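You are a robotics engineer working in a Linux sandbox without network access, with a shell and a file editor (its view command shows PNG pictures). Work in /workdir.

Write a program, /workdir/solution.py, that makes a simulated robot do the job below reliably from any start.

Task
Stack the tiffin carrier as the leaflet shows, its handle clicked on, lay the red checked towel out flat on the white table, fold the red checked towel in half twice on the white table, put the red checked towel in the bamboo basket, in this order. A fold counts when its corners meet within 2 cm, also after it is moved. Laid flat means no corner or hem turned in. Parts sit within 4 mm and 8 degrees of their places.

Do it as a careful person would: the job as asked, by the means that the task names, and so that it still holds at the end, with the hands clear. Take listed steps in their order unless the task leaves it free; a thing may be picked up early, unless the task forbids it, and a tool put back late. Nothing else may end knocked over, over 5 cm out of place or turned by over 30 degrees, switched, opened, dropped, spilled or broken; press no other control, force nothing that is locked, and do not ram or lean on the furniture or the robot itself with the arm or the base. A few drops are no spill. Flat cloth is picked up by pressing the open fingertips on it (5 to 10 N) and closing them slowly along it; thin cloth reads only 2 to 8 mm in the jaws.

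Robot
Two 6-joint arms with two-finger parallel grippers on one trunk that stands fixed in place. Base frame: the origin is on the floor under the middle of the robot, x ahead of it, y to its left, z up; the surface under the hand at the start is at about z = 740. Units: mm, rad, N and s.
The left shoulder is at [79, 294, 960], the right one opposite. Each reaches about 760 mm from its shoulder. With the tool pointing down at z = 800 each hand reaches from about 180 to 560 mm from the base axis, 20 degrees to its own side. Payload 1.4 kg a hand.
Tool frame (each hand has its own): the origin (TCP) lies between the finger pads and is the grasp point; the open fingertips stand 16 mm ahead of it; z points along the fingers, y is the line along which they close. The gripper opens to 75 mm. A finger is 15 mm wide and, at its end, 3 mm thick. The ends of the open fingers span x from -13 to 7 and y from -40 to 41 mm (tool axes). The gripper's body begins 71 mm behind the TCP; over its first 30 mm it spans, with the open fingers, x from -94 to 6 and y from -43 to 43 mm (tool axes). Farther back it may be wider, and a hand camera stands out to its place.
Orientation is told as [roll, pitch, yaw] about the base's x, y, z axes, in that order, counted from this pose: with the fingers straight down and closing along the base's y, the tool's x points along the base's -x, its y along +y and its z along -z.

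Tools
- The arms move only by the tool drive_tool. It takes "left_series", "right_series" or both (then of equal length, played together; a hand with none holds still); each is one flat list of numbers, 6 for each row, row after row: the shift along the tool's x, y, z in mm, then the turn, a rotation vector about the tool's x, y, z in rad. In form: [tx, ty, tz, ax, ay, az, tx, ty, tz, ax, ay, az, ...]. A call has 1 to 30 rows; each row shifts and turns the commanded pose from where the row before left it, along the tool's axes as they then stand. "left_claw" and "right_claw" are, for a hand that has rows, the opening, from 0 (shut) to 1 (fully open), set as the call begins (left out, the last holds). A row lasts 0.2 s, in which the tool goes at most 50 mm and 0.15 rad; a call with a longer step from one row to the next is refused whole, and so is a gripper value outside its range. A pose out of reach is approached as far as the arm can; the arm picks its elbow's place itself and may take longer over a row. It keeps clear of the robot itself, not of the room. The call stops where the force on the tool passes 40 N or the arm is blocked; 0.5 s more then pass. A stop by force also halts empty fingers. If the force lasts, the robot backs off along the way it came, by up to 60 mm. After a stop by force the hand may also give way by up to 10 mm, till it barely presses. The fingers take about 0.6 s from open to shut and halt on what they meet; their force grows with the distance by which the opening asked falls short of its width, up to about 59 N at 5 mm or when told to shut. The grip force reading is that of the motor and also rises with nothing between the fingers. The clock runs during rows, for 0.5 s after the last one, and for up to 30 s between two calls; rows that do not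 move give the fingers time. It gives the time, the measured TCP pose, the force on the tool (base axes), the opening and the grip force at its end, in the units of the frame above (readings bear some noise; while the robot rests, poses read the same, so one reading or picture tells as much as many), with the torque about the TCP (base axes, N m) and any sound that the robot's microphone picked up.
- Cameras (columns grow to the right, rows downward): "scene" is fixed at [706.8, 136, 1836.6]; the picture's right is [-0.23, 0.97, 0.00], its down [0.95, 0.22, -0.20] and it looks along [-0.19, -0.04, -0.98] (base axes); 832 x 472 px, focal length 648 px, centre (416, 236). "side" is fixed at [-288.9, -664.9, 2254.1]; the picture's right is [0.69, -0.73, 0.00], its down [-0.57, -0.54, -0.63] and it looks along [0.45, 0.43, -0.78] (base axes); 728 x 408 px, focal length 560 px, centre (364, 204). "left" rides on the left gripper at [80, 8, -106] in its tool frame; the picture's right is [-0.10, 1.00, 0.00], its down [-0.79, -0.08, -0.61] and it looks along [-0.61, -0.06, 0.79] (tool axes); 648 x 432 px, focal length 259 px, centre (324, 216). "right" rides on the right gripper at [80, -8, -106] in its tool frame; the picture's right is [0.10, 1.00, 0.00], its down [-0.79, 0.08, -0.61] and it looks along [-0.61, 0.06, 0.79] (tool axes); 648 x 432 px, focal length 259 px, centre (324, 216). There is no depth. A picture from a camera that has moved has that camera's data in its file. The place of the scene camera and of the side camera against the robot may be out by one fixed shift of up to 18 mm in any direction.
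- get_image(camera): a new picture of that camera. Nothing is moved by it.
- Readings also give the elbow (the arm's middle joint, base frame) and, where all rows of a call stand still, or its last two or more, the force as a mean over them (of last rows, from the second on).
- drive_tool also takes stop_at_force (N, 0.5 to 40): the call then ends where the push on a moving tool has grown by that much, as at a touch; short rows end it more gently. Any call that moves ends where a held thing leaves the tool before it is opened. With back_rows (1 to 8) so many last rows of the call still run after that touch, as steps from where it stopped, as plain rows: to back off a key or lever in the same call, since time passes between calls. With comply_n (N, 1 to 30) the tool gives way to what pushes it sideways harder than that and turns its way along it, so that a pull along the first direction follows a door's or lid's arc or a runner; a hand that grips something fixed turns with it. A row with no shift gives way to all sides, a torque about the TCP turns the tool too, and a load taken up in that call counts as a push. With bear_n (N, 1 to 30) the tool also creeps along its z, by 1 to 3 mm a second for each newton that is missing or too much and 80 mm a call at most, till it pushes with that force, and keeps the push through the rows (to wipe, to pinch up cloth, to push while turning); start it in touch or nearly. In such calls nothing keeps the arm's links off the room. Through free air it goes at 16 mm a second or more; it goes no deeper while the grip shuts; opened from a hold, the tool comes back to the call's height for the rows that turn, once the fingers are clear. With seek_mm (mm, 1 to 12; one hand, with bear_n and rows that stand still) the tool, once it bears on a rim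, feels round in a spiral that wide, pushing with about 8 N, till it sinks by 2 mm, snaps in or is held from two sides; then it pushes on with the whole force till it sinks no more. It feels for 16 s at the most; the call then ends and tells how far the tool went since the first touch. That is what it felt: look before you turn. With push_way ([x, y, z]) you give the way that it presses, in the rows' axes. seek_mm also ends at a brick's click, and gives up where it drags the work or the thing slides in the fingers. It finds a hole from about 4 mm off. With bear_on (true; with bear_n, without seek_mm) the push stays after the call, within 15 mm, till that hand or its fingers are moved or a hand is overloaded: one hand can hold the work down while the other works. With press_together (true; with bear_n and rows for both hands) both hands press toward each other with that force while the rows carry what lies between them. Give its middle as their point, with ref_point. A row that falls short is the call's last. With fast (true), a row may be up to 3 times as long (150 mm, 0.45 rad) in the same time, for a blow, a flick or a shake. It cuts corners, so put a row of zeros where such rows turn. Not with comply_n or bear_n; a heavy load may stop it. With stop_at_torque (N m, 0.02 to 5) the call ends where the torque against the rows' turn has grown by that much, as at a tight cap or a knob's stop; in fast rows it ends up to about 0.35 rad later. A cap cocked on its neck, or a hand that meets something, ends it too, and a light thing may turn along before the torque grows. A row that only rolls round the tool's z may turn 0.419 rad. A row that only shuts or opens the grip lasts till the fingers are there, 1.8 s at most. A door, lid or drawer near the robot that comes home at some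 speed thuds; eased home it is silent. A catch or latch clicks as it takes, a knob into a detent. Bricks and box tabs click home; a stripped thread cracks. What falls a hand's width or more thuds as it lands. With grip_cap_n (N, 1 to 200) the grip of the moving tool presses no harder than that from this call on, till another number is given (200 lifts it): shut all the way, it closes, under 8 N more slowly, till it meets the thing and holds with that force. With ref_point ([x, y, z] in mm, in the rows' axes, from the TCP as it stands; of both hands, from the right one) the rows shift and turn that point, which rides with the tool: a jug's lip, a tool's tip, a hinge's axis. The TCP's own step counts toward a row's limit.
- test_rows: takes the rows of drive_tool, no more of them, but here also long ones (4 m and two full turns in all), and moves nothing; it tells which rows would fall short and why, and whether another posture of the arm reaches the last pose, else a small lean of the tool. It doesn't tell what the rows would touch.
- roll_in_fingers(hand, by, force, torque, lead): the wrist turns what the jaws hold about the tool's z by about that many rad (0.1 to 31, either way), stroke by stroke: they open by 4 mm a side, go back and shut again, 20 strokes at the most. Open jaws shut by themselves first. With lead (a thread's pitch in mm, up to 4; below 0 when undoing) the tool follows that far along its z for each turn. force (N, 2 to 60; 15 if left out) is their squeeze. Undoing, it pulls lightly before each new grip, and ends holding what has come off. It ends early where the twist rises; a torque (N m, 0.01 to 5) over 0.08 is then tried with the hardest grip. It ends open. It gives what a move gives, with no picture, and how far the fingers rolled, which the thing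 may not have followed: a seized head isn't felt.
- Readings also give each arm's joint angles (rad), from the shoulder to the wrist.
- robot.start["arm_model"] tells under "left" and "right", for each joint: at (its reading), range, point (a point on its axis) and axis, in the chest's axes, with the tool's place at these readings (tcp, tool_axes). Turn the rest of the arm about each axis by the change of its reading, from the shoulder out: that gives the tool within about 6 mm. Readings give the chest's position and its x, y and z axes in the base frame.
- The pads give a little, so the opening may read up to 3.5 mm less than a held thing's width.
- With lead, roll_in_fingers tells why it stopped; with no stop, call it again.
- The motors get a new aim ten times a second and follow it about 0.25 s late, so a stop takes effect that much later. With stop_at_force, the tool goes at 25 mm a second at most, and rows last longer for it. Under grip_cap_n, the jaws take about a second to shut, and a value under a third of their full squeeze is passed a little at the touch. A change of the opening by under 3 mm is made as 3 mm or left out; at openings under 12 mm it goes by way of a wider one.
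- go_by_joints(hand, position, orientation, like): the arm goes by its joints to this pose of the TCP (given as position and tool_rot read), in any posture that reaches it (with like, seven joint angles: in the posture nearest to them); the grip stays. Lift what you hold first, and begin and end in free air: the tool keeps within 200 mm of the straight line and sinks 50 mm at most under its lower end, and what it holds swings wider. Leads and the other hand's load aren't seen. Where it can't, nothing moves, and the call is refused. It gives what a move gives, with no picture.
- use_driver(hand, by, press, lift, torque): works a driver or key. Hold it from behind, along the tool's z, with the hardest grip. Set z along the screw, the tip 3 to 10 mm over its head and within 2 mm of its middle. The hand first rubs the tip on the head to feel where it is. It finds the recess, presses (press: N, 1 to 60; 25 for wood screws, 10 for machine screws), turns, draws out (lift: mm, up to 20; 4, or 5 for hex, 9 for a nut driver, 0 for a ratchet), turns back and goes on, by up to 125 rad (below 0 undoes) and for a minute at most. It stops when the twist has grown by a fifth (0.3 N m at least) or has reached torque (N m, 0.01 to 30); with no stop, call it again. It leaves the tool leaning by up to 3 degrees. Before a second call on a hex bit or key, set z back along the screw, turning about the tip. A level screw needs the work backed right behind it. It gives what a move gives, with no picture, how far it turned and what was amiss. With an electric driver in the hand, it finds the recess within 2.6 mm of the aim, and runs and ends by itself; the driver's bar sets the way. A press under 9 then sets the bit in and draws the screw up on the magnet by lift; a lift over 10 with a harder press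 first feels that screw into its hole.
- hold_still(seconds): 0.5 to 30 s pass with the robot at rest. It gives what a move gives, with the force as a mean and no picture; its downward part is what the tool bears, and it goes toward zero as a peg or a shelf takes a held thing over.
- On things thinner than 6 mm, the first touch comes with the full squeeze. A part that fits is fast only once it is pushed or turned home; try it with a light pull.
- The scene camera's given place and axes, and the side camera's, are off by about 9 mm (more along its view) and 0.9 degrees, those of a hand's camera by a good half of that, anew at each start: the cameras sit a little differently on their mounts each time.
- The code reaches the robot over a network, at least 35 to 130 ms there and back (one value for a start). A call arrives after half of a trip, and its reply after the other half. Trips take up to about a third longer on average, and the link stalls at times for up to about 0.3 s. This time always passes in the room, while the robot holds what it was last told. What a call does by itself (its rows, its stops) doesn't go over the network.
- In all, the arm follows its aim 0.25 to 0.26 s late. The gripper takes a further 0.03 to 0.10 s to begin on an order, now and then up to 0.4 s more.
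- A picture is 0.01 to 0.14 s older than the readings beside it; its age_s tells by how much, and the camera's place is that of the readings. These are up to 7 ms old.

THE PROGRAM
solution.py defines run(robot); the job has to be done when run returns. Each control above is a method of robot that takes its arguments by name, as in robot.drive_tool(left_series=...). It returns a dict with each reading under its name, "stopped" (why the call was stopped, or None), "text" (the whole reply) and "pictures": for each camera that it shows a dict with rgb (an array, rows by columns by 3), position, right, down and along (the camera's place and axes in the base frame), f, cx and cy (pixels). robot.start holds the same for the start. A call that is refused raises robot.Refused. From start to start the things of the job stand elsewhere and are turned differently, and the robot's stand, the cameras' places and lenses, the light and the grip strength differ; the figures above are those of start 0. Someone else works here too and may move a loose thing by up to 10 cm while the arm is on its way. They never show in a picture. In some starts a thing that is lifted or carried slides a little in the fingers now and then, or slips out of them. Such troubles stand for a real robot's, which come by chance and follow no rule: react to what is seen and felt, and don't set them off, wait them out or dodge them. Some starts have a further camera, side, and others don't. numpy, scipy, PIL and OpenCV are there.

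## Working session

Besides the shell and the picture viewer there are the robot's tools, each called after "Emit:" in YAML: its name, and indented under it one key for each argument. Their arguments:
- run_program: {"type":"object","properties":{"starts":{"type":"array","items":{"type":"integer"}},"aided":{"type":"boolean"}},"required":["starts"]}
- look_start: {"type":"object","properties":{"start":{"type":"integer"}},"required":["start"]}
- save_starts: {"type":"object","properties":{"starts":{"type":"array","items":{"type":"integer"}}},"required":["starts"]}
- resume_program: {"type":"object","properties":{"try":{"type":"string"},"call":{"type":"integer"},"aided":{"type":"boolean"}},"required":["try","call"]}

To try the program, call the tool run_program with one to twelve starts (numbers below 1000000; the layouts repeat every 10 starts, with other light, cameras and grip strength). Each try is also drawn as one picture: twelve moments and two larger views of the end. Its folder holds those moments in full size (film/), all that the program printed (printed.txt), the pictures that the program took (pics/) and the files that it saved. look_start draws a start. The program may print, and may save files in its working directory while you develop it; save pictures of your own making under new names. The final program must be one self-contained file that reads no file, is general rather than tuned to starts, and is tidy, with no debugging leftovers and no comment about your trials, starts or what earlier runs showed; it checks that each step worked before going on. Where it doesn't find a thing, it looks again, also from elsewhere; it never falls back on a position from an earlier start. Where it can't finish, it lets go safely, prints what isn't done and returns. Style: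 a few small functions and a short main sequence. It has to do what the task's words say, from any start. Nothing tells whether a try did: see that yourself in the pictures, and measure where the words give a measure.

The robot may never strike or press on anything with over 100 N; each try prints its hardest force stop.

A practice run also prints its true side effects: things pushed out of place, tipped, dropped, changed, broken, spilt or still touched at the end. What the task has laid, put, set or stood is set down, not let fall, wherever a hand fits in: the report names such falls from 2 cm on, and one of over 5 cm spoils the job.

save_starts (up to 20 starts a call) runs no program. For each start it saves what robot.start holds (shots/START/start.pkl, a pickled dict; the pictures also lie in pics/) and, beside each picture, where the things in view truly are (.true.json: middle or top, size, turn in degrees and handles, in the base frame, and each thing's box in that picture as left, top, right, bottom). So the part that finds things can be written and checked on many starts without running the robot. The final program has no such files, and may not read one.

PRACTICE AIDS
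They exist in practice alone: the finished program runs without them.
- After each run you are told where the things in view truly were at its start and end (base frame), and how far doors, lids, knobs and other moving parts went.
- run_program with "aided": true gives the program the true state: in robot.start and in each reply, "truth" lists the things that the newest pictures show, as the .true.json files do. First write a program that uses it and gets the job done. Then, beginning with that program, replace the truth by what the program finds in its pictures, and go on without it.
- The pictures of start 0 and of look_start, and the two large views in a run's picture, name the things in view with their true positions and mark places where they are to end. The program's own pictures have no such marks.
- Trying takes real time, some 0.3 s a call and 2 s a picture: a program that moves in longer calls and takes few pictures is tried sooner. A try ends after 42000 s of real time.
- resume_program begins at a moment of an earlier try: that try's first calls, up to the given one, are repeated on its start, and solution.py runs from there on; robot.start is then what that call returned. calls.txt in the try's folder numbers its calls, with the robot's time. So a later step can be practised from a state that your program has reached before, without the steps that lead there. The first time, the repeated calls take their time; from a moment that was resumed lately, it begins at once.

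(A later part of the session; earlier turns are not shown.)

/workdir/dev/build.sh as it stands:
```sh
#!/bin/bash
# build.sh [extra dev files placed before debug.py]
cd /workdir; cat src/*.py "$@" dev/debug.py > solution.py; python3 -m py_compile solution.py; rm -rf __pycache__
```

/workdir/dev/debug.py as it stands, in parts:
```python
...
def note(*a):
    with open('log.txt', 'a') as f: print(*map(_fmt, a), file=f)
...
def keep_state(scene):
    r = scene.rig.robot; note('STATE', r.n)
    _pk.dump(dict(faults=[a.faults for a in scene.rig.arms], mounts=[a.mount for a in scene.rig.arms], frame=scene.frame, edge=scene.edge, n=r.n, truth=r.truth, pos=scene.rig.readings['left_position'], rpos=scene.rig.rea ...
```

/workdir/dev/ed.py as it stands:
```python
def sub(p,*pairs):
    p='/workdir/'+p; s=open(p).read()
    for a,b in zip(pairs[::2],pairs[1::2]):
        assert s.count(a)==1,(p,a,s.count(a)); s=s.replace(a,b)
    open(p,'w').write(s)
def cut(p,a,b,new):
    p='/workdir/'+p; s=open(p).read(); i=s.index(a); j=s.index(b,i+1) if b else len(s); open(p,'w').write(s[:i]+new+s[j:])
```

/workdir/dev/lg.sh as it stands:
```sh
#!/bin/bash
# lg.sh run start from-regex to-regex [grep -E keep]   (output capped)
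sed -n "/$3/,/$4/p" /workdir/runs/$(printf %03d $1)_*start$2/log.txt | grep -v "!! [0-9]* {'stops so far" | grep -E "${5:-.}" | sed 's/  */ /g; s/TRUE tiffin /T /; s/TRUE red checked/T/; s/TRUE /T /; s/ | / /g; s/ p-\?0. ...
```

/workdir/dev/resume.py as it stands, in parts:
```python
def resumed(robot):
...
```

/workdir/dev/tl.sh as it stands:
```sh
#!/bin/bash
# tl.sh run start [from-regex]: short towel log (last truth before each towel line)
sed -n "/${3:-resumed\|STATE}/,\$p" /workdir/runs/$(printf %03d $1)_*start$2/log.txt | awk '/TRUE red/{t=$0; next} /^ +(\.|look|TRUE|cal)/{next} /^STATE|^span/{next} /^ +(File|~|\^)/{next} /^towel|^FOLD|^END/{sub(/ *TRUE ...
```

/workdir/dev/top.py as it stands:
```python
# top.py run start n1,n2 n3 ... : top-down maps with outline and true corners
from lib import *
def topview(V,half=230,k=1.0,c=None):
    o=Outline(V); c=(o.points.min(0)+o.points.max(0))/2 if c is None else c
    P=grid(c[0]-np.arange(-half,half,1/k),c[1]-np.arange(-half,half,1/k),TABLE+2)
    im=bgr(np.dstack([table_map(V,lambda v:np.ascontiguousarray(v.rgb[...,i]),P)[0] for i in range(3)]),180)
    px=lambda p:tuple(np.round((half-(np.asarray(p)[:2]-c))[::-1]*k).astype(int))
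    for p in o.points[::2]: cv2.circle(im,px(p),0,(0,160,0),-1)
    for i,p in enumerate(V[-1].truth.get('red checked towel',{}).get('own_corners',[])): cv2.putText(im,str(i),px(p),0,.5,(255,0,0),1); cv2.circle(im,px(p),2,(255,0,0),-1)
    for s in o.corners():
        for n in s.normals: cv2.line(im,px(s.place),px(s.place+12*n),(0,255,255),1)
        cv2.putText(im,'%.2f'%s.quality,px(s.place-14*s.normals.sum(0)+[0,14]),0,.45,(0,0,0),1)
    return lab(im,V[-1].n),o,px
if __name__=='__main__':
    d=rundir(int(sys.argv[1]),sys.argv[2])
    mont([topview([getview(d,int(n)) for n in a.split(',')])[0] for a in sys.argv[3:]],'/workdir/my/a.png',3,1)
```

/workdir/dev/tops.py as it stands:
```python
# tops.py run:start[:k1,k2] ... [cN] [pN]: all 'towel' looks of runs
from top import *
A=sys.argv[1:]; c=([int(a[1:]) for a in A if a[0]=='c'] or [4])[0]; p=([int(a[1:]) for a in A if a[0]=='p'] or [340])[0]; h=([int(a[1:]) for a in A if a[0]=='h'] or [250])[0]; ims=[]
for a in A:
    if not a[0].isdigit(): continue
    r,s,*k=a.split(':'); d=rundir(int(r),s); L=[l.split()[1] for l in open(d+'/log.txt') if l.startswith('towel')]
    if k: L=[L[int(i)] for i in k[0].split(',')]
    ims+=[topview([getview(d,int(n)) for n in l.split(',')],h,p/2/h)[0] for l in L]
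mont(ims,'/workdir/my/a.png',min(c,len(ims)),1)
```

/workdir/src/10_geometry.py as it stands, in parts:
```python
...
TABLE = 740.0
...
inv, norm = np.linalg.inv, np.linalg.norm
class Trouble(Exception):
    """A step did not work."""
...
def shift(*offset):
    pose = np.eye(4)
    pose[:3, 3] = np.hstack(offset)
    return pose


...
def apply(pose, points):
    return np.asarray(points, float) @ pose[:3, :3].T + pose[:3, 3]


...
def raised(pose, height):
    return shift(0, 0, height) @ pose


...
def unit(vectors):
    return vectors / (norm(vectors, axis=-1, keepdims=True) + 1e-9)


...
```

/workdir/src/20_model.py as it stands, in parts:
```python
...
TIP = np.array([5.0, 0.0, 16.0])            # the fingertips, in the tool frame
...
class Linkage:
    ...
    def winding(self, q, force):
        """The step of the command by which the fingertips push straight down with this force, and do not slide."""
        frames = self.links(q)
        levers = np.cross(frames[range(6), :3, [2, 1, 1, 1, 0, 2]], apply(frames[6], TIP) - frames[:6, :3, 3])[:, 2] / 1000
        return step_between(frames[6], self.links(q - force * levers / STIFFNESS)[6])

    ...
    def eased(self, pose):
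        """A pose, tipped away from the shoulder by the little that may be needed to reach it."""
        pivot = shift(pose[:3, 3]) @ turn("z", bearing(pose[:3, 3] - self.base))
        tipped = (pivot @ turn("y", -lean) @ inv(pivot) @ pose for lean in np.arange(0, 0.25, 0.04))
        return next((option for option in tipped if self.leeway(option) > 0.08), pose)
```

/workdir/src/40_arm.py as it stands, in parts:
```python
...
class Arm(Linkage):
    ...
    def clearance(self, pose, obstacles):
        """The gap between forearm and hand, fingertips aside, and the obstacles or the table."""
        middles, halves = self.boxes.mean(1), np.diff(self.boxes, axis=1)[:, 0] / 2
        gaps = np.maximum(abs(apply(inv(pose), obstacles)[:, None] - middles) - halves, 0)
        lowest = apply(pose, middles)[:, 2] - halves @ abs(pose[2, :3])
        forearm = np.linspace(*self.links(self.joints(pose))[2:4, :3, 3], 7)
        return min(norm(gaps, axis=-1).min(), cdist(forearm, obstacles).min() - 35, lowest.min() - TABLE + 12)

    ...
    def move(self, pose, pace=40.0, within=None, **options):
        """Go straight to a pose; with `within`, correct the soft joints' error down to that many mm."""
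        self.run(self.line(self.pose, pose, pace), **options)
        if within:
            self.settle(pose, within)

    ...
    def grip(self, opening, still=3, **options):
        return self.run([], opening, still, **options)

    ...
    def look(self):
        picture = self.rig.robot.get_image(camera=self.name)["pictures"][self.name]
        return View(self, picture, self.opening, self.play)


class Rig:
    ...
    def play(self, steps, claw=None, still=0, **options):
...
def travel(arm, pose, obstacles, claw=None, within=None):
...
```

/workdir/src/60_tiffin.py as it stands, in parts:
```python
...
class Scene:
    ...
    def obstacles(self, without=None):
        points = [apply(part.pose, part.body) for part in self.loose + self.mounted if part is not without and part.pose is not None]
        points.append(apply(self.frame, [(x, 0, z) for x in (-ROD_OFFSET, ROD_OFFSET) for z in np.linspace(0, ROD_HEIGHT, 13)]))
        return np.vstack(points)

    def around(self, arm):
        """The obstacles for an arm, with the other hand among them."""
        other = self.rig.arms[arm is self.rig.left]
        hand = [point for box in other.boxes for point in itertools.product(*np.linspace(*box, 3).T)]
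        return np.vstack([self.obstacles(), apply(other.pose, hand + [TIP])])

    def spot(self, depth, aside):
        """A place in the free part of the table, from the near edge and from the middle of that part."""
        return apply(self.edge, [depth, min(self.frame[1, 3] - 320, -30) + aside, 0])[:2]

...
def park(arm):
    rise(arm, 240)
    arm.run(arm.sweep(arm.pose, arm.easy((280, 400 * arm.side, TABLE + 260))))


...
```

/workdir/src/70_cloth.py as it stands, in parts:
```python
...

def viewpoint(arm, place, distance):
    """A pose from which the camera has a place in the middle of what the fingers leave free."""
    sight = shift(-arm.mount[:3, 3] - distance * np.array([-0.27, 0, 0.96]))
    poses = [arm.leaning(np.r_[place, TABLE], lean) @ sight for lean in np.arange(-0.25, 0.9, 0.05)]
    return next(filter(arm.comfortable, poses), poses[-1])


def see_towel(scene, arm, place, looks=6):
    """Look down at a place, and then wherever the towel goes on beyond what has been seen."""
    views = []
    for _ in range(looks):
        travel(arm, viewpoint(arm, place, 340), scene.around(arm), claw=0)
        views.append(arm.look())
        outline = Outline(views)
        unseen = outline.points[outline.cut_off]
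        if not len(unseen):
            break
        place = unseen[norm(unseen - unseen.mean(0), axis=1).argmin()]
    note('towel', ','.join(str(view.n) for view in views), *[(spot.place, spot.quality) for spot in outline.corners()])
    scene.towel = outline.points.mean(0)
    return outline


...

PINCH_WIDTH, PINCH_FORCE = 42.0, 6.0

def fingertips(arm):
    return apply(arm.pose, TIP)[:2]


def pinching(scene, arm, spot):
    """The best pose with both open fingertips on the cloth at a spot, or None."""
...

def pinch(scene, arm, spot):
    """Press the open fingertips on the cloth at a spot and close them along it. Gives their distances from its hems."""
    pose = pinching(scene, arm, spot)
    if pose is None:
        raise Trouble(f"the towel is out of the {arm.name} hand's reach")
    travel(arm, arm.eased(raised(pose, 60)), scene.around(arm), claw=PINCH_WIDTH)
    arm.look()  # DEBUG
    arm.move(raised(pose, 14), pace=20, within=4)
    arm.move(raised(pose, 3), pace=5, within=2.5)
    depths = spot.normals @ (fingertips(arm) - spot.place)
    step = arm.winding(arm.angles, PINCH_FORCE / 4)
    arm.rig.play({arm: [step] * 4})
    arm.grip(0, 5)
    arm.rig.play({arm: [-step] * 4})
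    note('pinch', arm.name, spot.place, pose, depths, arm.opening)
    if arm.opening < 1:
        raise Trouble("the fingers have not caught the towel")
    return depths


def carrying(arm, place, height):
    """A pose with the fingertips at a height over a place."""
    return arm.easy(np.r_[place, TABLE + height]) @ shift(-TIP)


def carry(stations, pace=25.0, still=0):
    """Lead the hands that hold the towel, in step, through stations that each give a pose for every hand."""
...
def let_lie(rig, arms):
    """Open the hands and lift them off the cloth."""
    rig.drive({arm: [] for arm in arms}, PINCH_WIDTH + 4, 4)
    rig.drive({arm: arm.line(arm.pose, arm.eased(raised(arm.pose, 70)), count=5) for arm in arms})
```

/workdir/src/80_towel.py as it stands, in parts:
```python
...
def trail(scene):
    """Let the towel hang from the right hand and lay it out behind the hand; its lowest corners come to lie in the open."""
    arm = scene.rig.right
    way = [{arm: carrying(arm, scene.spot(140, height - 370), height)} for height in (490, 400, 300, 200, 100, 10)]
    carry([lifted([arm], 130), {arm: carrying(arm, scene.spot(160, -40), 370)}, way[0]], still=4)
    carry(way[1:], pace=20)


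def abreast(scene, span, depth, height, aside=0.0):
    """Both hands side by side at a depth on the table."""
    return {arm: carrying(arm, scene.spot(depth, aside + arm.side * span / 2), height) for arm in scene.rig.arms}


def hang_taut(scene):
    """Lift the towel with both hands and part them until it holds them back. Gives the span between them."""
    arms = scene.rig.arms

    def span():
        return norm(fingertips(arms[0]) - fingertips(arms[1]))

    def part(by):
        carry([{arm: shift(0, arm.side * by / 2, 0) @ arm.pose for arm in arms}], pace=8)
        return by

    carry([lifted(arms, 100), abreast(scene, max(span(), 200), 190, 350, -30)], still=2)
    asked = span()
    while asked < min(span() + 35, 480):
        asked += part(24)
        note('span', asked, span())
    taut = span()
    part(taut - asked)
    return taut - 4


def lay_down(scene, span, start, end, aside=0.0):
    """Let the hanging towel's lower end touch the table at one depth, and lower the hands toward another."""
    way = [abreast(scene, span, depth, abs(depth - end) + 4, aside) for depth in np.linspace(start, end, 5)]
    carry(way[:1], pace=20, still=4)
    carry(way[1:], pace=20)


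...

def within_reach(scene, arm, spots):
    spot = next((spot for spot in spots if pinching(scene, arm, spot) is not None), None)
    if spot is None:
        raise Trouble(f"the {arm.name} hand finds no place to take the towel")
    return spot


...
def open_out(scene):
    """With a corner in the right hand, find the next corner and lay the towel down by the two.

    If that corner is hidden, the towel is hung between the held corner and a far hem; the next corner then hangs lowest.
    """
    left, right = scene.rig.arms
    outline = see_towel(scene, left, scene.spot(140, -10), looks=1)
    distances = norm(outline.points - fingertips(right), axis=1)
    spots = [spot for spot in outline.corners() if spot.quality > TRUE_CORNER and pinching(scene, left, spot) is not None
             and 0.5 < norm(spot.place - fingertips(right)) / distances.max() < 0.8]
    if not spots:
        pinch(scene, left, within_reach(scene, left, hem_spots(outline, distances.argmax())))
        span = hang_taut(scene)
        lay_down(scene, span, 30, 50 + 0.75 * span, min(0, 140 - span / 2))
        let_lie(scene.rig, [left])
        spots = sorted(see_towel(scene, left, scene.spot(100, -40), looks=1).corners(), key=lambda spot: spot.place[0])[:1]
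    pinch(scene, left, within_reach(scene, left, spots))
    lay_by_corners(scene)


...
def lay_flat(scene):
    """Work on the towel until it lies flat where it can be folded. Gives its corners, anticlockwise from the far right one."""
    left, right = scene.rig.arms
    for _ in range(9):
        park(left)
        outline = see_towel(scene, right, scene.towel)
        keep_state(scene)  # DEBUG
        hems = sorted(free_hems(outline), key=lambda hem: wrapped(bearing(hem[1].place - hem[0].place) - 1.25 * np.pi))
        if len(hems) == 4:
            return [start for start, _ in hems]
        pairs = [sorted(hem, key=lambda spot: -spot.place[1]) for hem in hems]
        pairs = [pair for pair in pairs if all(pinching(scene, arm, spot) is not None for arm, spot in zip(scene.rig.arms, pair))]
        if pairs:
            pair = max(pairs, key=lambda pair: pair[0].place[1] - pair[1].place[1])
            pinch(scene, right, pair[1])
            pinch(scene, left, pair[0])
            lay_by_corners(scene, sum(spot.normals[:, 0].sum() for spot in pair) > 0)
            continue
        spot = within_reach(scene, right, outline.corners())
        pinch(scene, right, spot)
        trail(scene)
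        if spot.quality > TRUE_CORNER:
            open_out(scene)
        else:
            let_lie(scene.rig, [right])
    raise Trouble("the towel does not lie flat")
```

View /workdir/my/a.png

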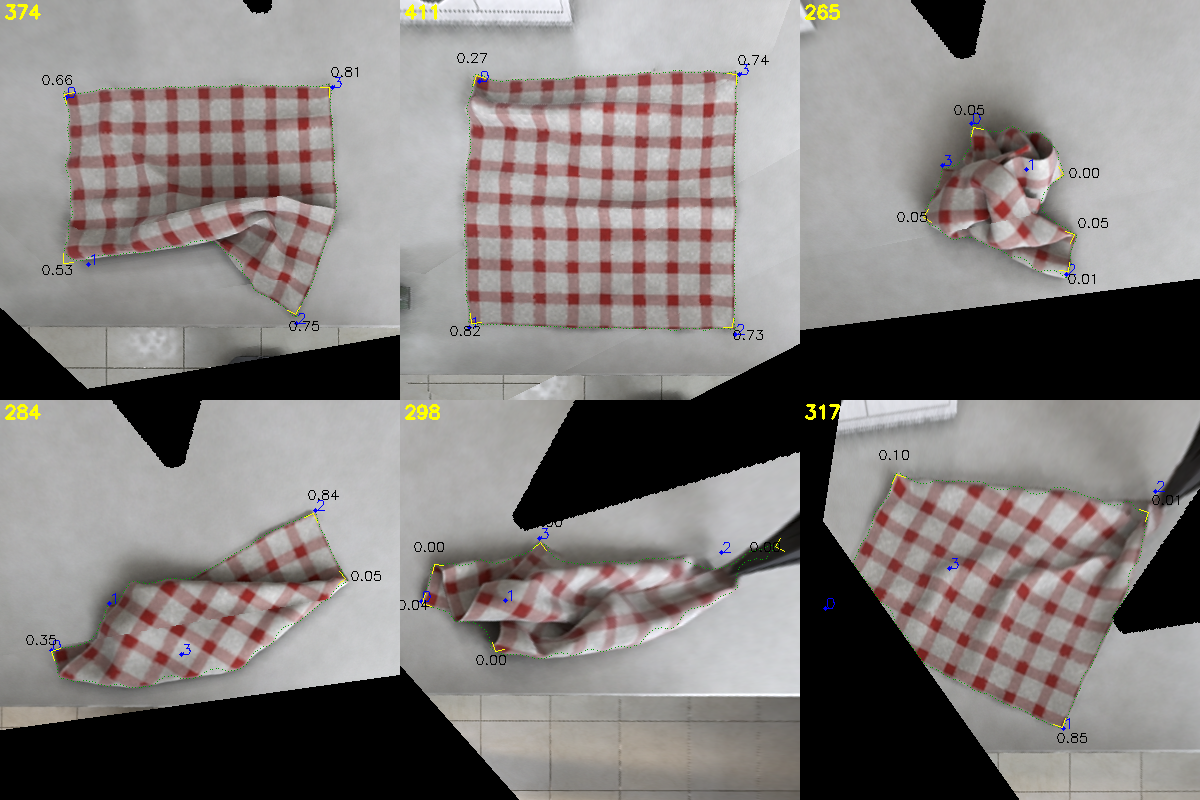

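```bash
cd /workdir; W=130 CAP=2600 dev/lg.sh 22 29 "span 305" "towel 405"
```

```text
span 305.81 292.45
 . 395 l t489 n2 <515.1 49.3 1085.3 y-29.7 p-43.1 r-1.2> F [0.9,-3.4,0.6] op 1.50
 . 395 r t489 n2 <515.8 -249.2 1083.8 y6.9 p-33.9 r2.3> F [1.7,2.8,1.3] op 2.10
 T towel ([[539,34,1069],[474,84,818],[508,-241,783],[529,-236,1103]],0.11,1103)
span 329.81 298.52
 . 396 l t490 n2 <513.8 51.5 1087.2 y-29.5 p-43.9 r-3.3> F [-2.5,-4.4,-1.2] op 1.50
 . 396 r t490 n2 <515.2 -251.6 1085.2 y6.9 p-34.1 r4.3> F [0.5,4.2,0.9] op 2.10
 T towel ([[538,36,1074],[476,85,820],[514,-238,784],[528,-238,1105]],0.11,1105)
span 353.81 303.07
 . 397 l t491 n4 <516.5 47.6 1087.6 y-29.5 p-43.0 r-0.7> F [-3.7,1.4,-2.9] op 1.50
 . 397 r t491 n4 <515.9 -247.1 1085.5 y7.1 p-34.3 r1.3> F [0.8,1.7,0.1] op 2.10
 T towel ([[540,34,1071],[483,87,820],[525,-238,784],[528,-234,1105]],0.11,1105)
 . 398 l t494 n14 <335.0 75.4 1078.0 y-38.6 p-23.3 r-0.2> F [1.4,-1.1,0.3] op 1.50
 . 398 r t494 n14 <333.7 -217.2 1076.4 y16.0 p-22.3 r0.2> F [0.9,0.6,0.0] op 2.10
 T towel ([[355,64,1055],[308,120,818],[335,-206,775],[348,-201,1092]],0.1,1092)
 . 399 l t500 n24 <657.5 81.6 747.8 y-21.3 p-42.9 r-0.1> F [-4.9,-0.1,1.8] op 1.50
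 . 399 r t500 n24 <666.5 -216.2 751.7 y8.6 p-35.1 r0.5> F [5.6,2.6,-0.1] op 2.10
 T towel ([[679,75,756],[387,103,741],[378,-231,745],[678,-204,770]],0.87,770)
 . 400 l t502 n4 <659.2 91.3 746.8 y-21.3 p-42.4 r1.2> F [-1.5,0.8,-0.7] op 46.20
 . 400 r t502 n4 <667.3 -226.2 750.9 y8.4 p-35.1 r-0.9> F [0.1,0.8,0.6] op 45.60
 T towel ([[684,89,746],[387,103,741],[378,-230,746],[680,-225,766]],0.89,768)
 . 401 l t503 n5 <656.6 94.5 805.2 y-21.1 p-41.5 r1.3> F [-2.1,-0.1,-0.2] op 46.20
 . 401 r t503 n5 <663.3 -228.9 806.9 y8.6 p-33.6 r-1.2> F [-1.9,0.0,-0.5] op 45.60
 T towel ([[695,90,745],[387,103,741],[378,-230,746],[704,-235,741]],0.95,760)
 . 402 l t506 n8 <657.7 95.4 967.9 y-21.3 p-48.4 r1.8> F [7.7,-3.2,0.4] op 46.20
 . 403 l t509 n13 <278.4 396.9 985.7 y24.7 p-3.6 r-0.2> F [3.2,1.8,1.6] op 46.20
 . 404 r t510 n6 <463.5 -138.6 940.9 y21.1 p-8.9 r-0.7> F [5.9,1.9,1.6] op 0.00
 look 405 right
 . 406 r t512 n2 <518.8 -90.6 931.6 y23.7 p-20.2 r-0.3> F [-6.8,-2.8,-1.7] op 0.00
 look 407 right
 . 408 r t513 n4 <393.6 -159.7 940.9 y21.6 p0.1 r0.1> F [-1.3,0.5,-0.4] op 0.00
 look 409 right
 . 410 r t515 n6 <575.0 -34.1 902.2 y26.1 p-34.4 r0.6> F [-6.6,-3.9,-1.6] op 0.00
 look 411 right
towel 405,407,409,411 ([392.7,100.5] 0.82) ([703.2,-231.2] 0.74) ([386.8,-226.3] 0.73) ([701.7,94.8] 0.27)
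```

```bash
cd /workdir/dev; python3 - <<'E'
from ed import *
sub('src/60_tiffin.py','min(self.frame[1, 3] - 320, -30)','np.clip(self.frame[1, 3] - 320, -115, -30)')
sub('src/70_cloth.py','def see_towel(scene, arm, place, looks=6):','def see_towel(scene, arm, place, looks=6, distance=340):','viewpoint(arm, place, 340)','viewpoint(arm, place, distance)',
"note('towel',","note('towel' if distance > 300 else 'close',",'PINCH_WIDTH, PINCH_FORCE = 42.0','PINCH_WIDTH, PINCH_FORCE = 46.0')
cut('src/70_cloth.py','def pinch(scene','def carrying','''def look_closer(scene, arm, spot):
    """The spot as the hand's own camera sees it from nearby."""
    outline = see_towel(scene, arm, spot.place + 15 * spot.normals.sum(0), looks=1, distance=240)
    for corner in outline.corners():
        if min(corner.quality, spot.quality) > 0.4 and norm(corner.place - spot.place) < 40:
            return corner
    place = outline.points[norm(outline.points - spot.place, axis=1).argmin()]
    if norm(place - spot.place) > 30:
        raise Trouble("the towel is not where it was")
    return spot._replace(place=place)


def pinch(scene, arm, spot, layers=1):
    """Press the open fingertips on the cloth at a spot and close them along it. Gives their distances from its hems."""
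    for deeper in (0, 3, 6, 9):
        spot = look_closer(scene, arm, spot)
        pose = pinching(scene, arm, spot._replace(place=spot.place + deeper * spot.normals.sum(0)))
        if pose is None:
            raise Trouble(f"the towel is out of the {arm.name} hand's reach")
        travel(arm, arm.eased(raised(pose, 50)), scene.around(arm), claw=PINCH_WIDTH + deeper)
        arm.move(raised(pose, 14), pace=20, within=4)
        arm.move(raised(pose, 3), pace=5, within=2.5)
        depths = spot.normals @ (fingertips(arm) - spot.place)
        step = arm.winding(arm.angles, PINCH_FORCE / 4)
        arm.rig.play({arm: [step] * 4})
        arm.grip(0, 5)
        arm.rig.play({arm: [-step] * 4})
        note('pinch', arm.name, spot.place, pose, depths, arm.opening, arm.look().n)
        if arm.opening > 2.2 * layers - 0.9:
            return depths
        let_lie(arm.rig, [arm])
    raise Trouble("the fingers do not catch the towel")


def pinch_both(scene, left_spot, right_spot):
    """Take two corners. The first hand yields a little, so that there is cloth for the second to gather."""
    left, right = scene.rig.arms
    depths = {right: pinch(scene, right, right_spot)}
    carry([{right: right.eased(shift(35 * unit(left_spot.place - right_spot.place), 20) @ right.pose)}], pace=12)
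    return {left: pinch(scene, left, left_spot), **depths}


''')
sub('src/80_towel.py',"for height in (490, 400, 300, 200, 100, 10)]","for height in (490, 400, 300, 200, 100, 25)]",
"carry(way[1:], pace=20)\n\n\ndef abreast","carry(way[1:] + [{arm: carrying(arm, scene.spot(140, -410), 10)}], pace=20)\n\n\ndef abreast",
"    taut = span()\n    part(taut - asked)\n    return taut - 4","    taut = span() - 12\n    part(taut - asked)\n    return taut",
"""            pair = max(pairs, key=lambda pair: pair[0].place[1] - pair[1].place[1])
            pinch(scene, right, pair[1])
            pinch(scene, left, pair[0])
            lay_by_corners(scene, sum(spot.normals[:, 0].sum() for spot in pair) > 0)
""","""            pinch_both(scene, *max(pairs, key=lambda pair: pair[0].place[1] - pair[1].place[1]))
            lay_by_corners(scene)
""")
cut('src/80_towel.py','def lay_down','def within_reach','''def lay_down(scene, span, length, depth, aside=0.0):
    """Draw the towel, which hangs so long between the hands, over the table's near edge until they are at a depth."""
    way = [abreast(scene, span, x, height, aside) for x, height in np.linspace((-35, length), (depth - 50, 25), 4)]
    carry(way[:1], pace=20, still=4)
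    carry(way[1:] + [abreast(scene, span, depth, 5, aside)], pace=20, still=2)


def lay_by_corners(scene):
    span = hang_taut(scene)
    lay_down(scene, span, span + 15, span + 40)
    let_lie(scene.rig, scene.rig.arms)


''')
sub('src/80_towel.py','lay_down(scene, span, 30, 50 + 0.75 * span,','lay_down(scene, span, 330, 60 + 0.75 * span,')
open('/workdir/src/80_towel.py','a').write('''# ---------------------------------------------------------------- folding the towel

def turn_over(scene, goals):
    """Carry the held hem along an arch to a pose for each hand, and lay it down there."""
    parts = np.linspace(0, np.pi, 11)[1:]
    stations = [{} for _ in parts]
    for arm, goal in goals.items():
        line, reach = arm.line(arm.pose, goal, count=100), norm((goal - arm.pose)[:2, 3])
        for station, part in zip(stations, parts):
            station[arm] = arm.eased(raised(line[int(49.5 * (1 - np.cos(part)))], 0.42 * reach * np.sin(part) + 8))
    carry(stations[:-1], pace=20, still=2)
    for arm in goals:
        arm.look()  # DEBUG
        arm.move(stations[-1][arm], pace=10, within=2.5)
        arm.look()  # DEBUG
    let_lie(scene.rig, goals)
    [arm.look() for arm in goals]  # DEBUG


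def first_fold(scene, corners):
    left, right = scene.rig.arms
    far_right, far_left, near_left, near_right = corners
    depths = pinch_both(scene, far_left, far_right)
    carry([{right: right.eased(shift(35 * unit(far_right.place - far_left.place), -10) @ right.pose)}], pace=12)
    goals = {}
    for arm, corner in ((left, near_left), (right, near_right)):
        place = corner.place + depths[arm][::-1] @ corner.normals
        goals[arm] = shift(np.r_[place, TABLE] - apply(arm.pose, TIP)) @ arm.pose
        note('goal', goals[arm], arm.clearance(goals[arm], scene.obstacles()))
    turn_over(scene, goals)


''')
E
cat > x8.py <<'E'
def run(robot):
    scene = resumed(robot); left, right = scene.rig.arms
    if scene.towel is None: scene.towel = np.array([scene.edge[0, 3] + 180, -280])
    corners = lay_flat(scene)
    note('FLAT', *[s.place for s in corners])
    first_fold(scene, corners)
    park(left); see_towel(scene, right, scene.spot(90, 0)); keep_state(scene)
E
cd ..; dev/build.sh dev/resume.py dev/x8.py; ls runs/022*/state* runs/023*/state*
```

```text
runs/022_start29/state374.pkl
runs/022_start29/state411.pkl
runs/023_start22/state265.pkl
runs/023_start22/state284.pkl
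```

Emit:
resume_program:
  try: "022_start29"
  call: 411
  aided: true

```text
start 29: the program ran to its end; ended at 1153 s after 370 calls; force stops 0; side effects: none; picture: runs/024_start29/film.png
truly, at the start (base frame, mm): tiffin frame middle [420.0, 250.0, 831.0], turned -90.0 degrees; rice tier middle [441.0, -83.0, 766.0], turned 21.0 degrees; rendang tier middle [404.0, 87.0, 766.0], turned 93.0 degrees; green bean tier middle [560.0, 250.0, 766.0], turned -90.0 degrees; tiffin lid middle [610.0, -94.0, 753.0], turned -95.0 degrees; tiffin handle middle [571.0, 71.0, 749.0], turned -92.0 degrees; red checked towel middle [569.0, -303.0, 762.0], its own corners [[670.0, -248.0, 750.0], [600.0, -325.0, 741.0], [478.0, -380.0, 741.0], [575.0, -252.0, 776.0]], 21% lying open; white table top [737.0, 240.0, 740.0], turned -90.0 degrees; towel basket top [465.0, 463.0, 744.0], turned -88.0 degrees; bamboo basket middle [465.0, 463.0, 757.0], turned -88.0 degrees
truly, at the end (base frame, mm): tiffin frame middle [419.0, 250.0, 831.0], turned -90.0 degrees; rice tier middle [419.0, 250.0, 770.0], turned -90.0 degrees; rendang tier middle [418.0, 249.0, 816.0], turned -91.0 degrees; green bean tier middle [418.0, 251.0, 862.0], turned -90.0 degrees; tiffin lid middle [420.0, 251.0, 895.0], turned -82.0 degrees; tiffin handle middle [419.0, 250.0, 923.0], turned -90.0 degrees; red checked towel middle [436.0, -288.0, 751.0], its own corners [[495.0, -462.0, 750.0], [399.0, -267.0, 741.0], [390.0, -76.0, 747.0], [402.0, -279.0, 741.0]], 31% lying open; white table top [737.0, 240.0, 740.0], turned -90.0 degrees; towel basket top [465.0, 463.0, 744.0], turned -88.0 degrees; bamboo basket middle [465.0, 463.0, 757.0], turned -88.0 degrees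; leaflet middle [857.0, 178.0, 873.0], turned -91.0 degrees
ion.py", line 1377, in see_towel
    outline = Outline(views)
  File "solution.py", line 1330, in __init__
    raise Trouble("the towel is not in sight")
<run_path>.Trouble: the towel is not in sight
```

```bash
cd /workdir && dev/tl.sh 24 29; cd dev;  rm -f ../my/a.png; python3 tops.py 24:29 c4 p340
```

```text
resumed 411 <423.6 250.6 740.0 | y89.0 p0.0> <326.0 0.0 740.0 | y-0.0 p0.0 r0.0> [4,0]

towel 414,416,418,420 ([394,100] 0.82) ([704,-230] 0.76) ([386,-225] 0.76) ([703,93] 0.30)
close 422 ([392,99] 0.88) ([386,-224] 0.75)
pinch right [386,-224] <409.4 -201.2 756.0 | y41.6 p0.0> [17,21] 2.40 430
close 433 ([383,84] 0.80) ([703,92] 0.71) ([557,-214] 0.02) ([430,-196] 0.00)
pinch left [383,84] <404.8 60.4 756.0 | y-22.2 p0.0> [22,12] 2.70 441
  T ([[434,93,745],[582,74,743],[569,-219,749],[434,-239,741]],0.69,768)
towel 454,456,458,460 ([413,101] 0.77) ([415,-238] 0.70) ([661,66] 0.05) ([641,-232] 0.00)
close 462 ([415,-237] 0.67) ([412,106] 0.00)
pinch right [415,-237] <435.3 -210.4 756.0 | y55.8 p0.0> [20,20] 2.10 470
close 473 ([395,75] 0.53) ([599,-242] 0.36) ([435,-240] 0.00)
pinch left [395,75] <416.0 50.5 756.0 | y-22.4 p0.0> [22,12] 2.10 480
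  T ([[571,78,746],[386,73,741],[401,-263,743],[563,-197,745]],0.71,776)
towel 493,495,497 ([408,-258] 0.84) ([392,68] 0.79) ([625,-238] 0.00)
close 499 ([408,-258] 0.83) ([604,94] 0.05)
pinch right [408,-258] <428.5 -231.9 756.0 | y52.6 p0.0> [20,21] 2.40 506
close 509 ([387,58] 0.85) ([631,69] 0.05) ([415,-244] 0.00)
pinch left [387,58] <407.4 32.2 756.0 | y-25.0 p0.0> [24,13] 0.00 516
close 520 ([387,53] 0.84) ([627,72] 0.08) ([442,-220] 0.00)
pinch left [387,53] <415.2 29.4 756.0 | y-25.5 p0.0> [25,19] 2.70 527
  T ([[351,87,741],[572,65,760],[567,-206,755],[436,-218,741]],0.76,770)
towel 540,542,544 ([358,88] 0.83) ([425,-233] 0.27) ([657,-192] 0.05) ([645,61] 0.00)
close 546 ([357,86] 0.82) ([650,50] 0.03)
pinch right [357,86] <373.5 69.7 756.0 | y138.4 p0.0> [21,18] 2.10 554
  T ([[495,-485,761],[465,-230,766],[455,-233,741],[498,-194,741]],0.31,780)
towel 560 ([435,-138] 0.01) ([506,-515] 0.00)
close 562 ([562,-195] 0.89) ([442,-139] 0.10)
pinch left [414,-180] <422.6 -184.7 756.2 | y-36.4 p-32.1> [15] 2.40 577
   !! 578 {'left hand out of reach, approached as far as the arm can': "row 18 (row 18: the arm can't take that pose from this posture; short by 18.0 mm and 0.017 rad)"}
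  T ([[619,-209,764],[452,12,744],[497,60,748],[510,32,744]],0.32,775)
towel 588 ([461,15] 0.81) ([595,-220] 0.00)
close 590 ([462,14] 0.80) ([609,-229] 0.00)
pinch left [462,14] <491.4 11.6 756.7 | y-6.8 p-13.8> [19,20] 2.10 597
  T ([[644,-218,747],[618,80,772],[336,50,742],[408,-173,743]],0.69,772)
towel 610,612,614,616 ([343,48] 0.84) ([412,-218] 0.45) ([656,-190] 0.05) ([653,105] 0.00)
close 618 ([342,48] 0.83) ([670,95] 0.00)
pinch right [342,48] <361.6 34.6 756.0 | y142.6 p0.0> [20,19] 2.10 626
  T ([[367,-108,773],[498,-197,746],[495,-486,765],[547,-185,743]],0.38,781)
towel 632 ([480,-503] 0.00) ([378,-112] 0.00)
close 634 ([557,-179] 0.18) ([381,-108] 0.00)
pinch left [388,-142] <400.3 -140.3 756.7 | y-7.6 p-22.9> [13] 1.80 641
  T ([[696,89,746],[474,-150,743],[702,-345,780],[593,-107,741]],0.51,780)
towel 654 ([483,-147] 0.80) ([708,91] 0.00)
close 656 ([482,-150] 0.87)
pinch left [482,-150] <502.5 -140.0 755.3 | y-12.5 p-41.3> [15,23] 2.10 663
  T ([[330,46,741],[629,82,754],[641,-232,741],[412,-275,741]],0,771)
towel 676,678,680 ([339,45] 0.83) ([423,-272] 0.77) ([643,94] 0.19) ([652,-222] 0.00)
close 682 ([338,45] 0.80) ([648,81] 0.38)
pinch right [338,45] <356.4 31.0 756.0 | y142.8 p0.0> [20,18] 1.80 690
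  T ([[495,-484,759],[496,-314,741],[388,-75,741],[502,-278,741]],0.27,785)
towel 696 ([415,-219] 0.00) ([506,-514] 0.00) ([532,-261] 0.00) ([394,-78] 0.00)
close 698 ([503,-157] 0.00) ([512,-525] 0.00)
pinch left [421,-136] <432.4 -129.0 756.5 | y-4.5 p-27.5> [15] 4.50 705
  T ([[682,-314,774],[509,-63,759],[668,116,743],[540,-101,750]],0.38,774)
towel 717 ([673,114] 0.00) ([527,-66] 0.00)
close 719 ([525,-70] 0.00)
pinch left [528,-66] <549.9 -73.3 755.8 | y-20.8 p-36.7> [20,20] 0.00 727
close 731 ([518,-63] 0.61) ([727,105] 0.02) ([745,-386] 0.00)
pinch left [523,-59] <548.9 -68.5 755.8 | y-20.5 p-36.7> [24,23] 3.60 738
  T ([[629,-207,745],[595,82,781],[392,145,745],[594,48,758]],0.
```

View /workdir/my/a.png

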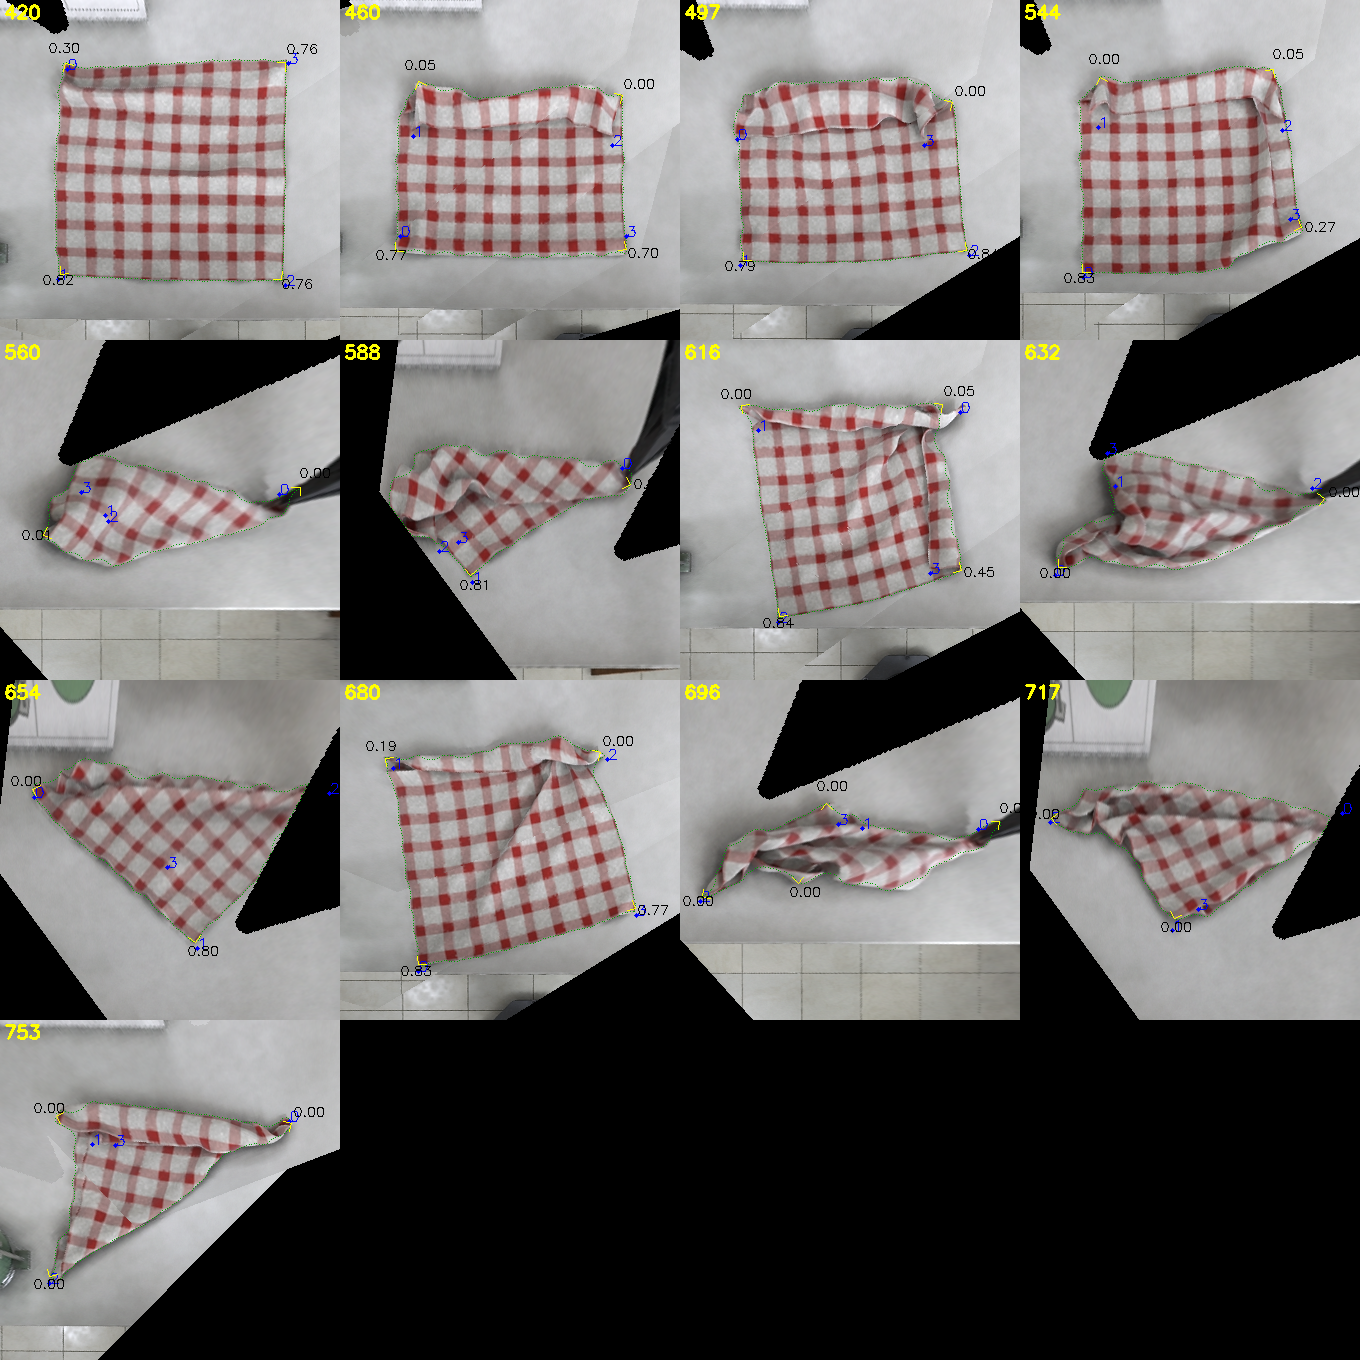

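```bash
cd /workdir; ls; ls src dev; wc -l src/*.py
```

```text
dev
my
pics
runs
shots
solution.py
src
start0
dev:
base0.py
base1.py
build.sh
cal1.py
cal2.py
cal3.py
cal4.py
debug.py
e1.py
e2.py
e3.py
ed.py
lg.sh
lib.py
mont.py
resume.py
sh2.py
show.py
t1.py
t10.py
t11.py
t12.py
t13.py
t14.py
t15.py
t16.py
t17.py
t18.py
t19.py
t2.py
t20.py
t21.py
t22.py
t23.py
t3.py
t30.py
t31.py
t32.py
t33.py
t34.py
t4.py
t5.py
t6.py
t7.py
t8.py
t9.py
tips.py
tl.sh
top.py
tops.py
x1.py
x2.py
x3.py
x4.py
x5.py
x6.py
x7.py
x8.py

src:
10_geometry.py
20_model.py
30_view.py
40_arm.py
50_parts.py
60_tiffin.py
70_cloth.py
80_towel.py
90_main.py
   89 src/10_geometry.py
  107 src/20_model.py
  242 src/30_view.py
  180 src/40_arm.py
  301 src/50_parts.py
  368 src/60_tiffin.py
  185 src/70_cloth.py
  160 src/80_towel.py
   40 src/90_main.py
 1672 total
```

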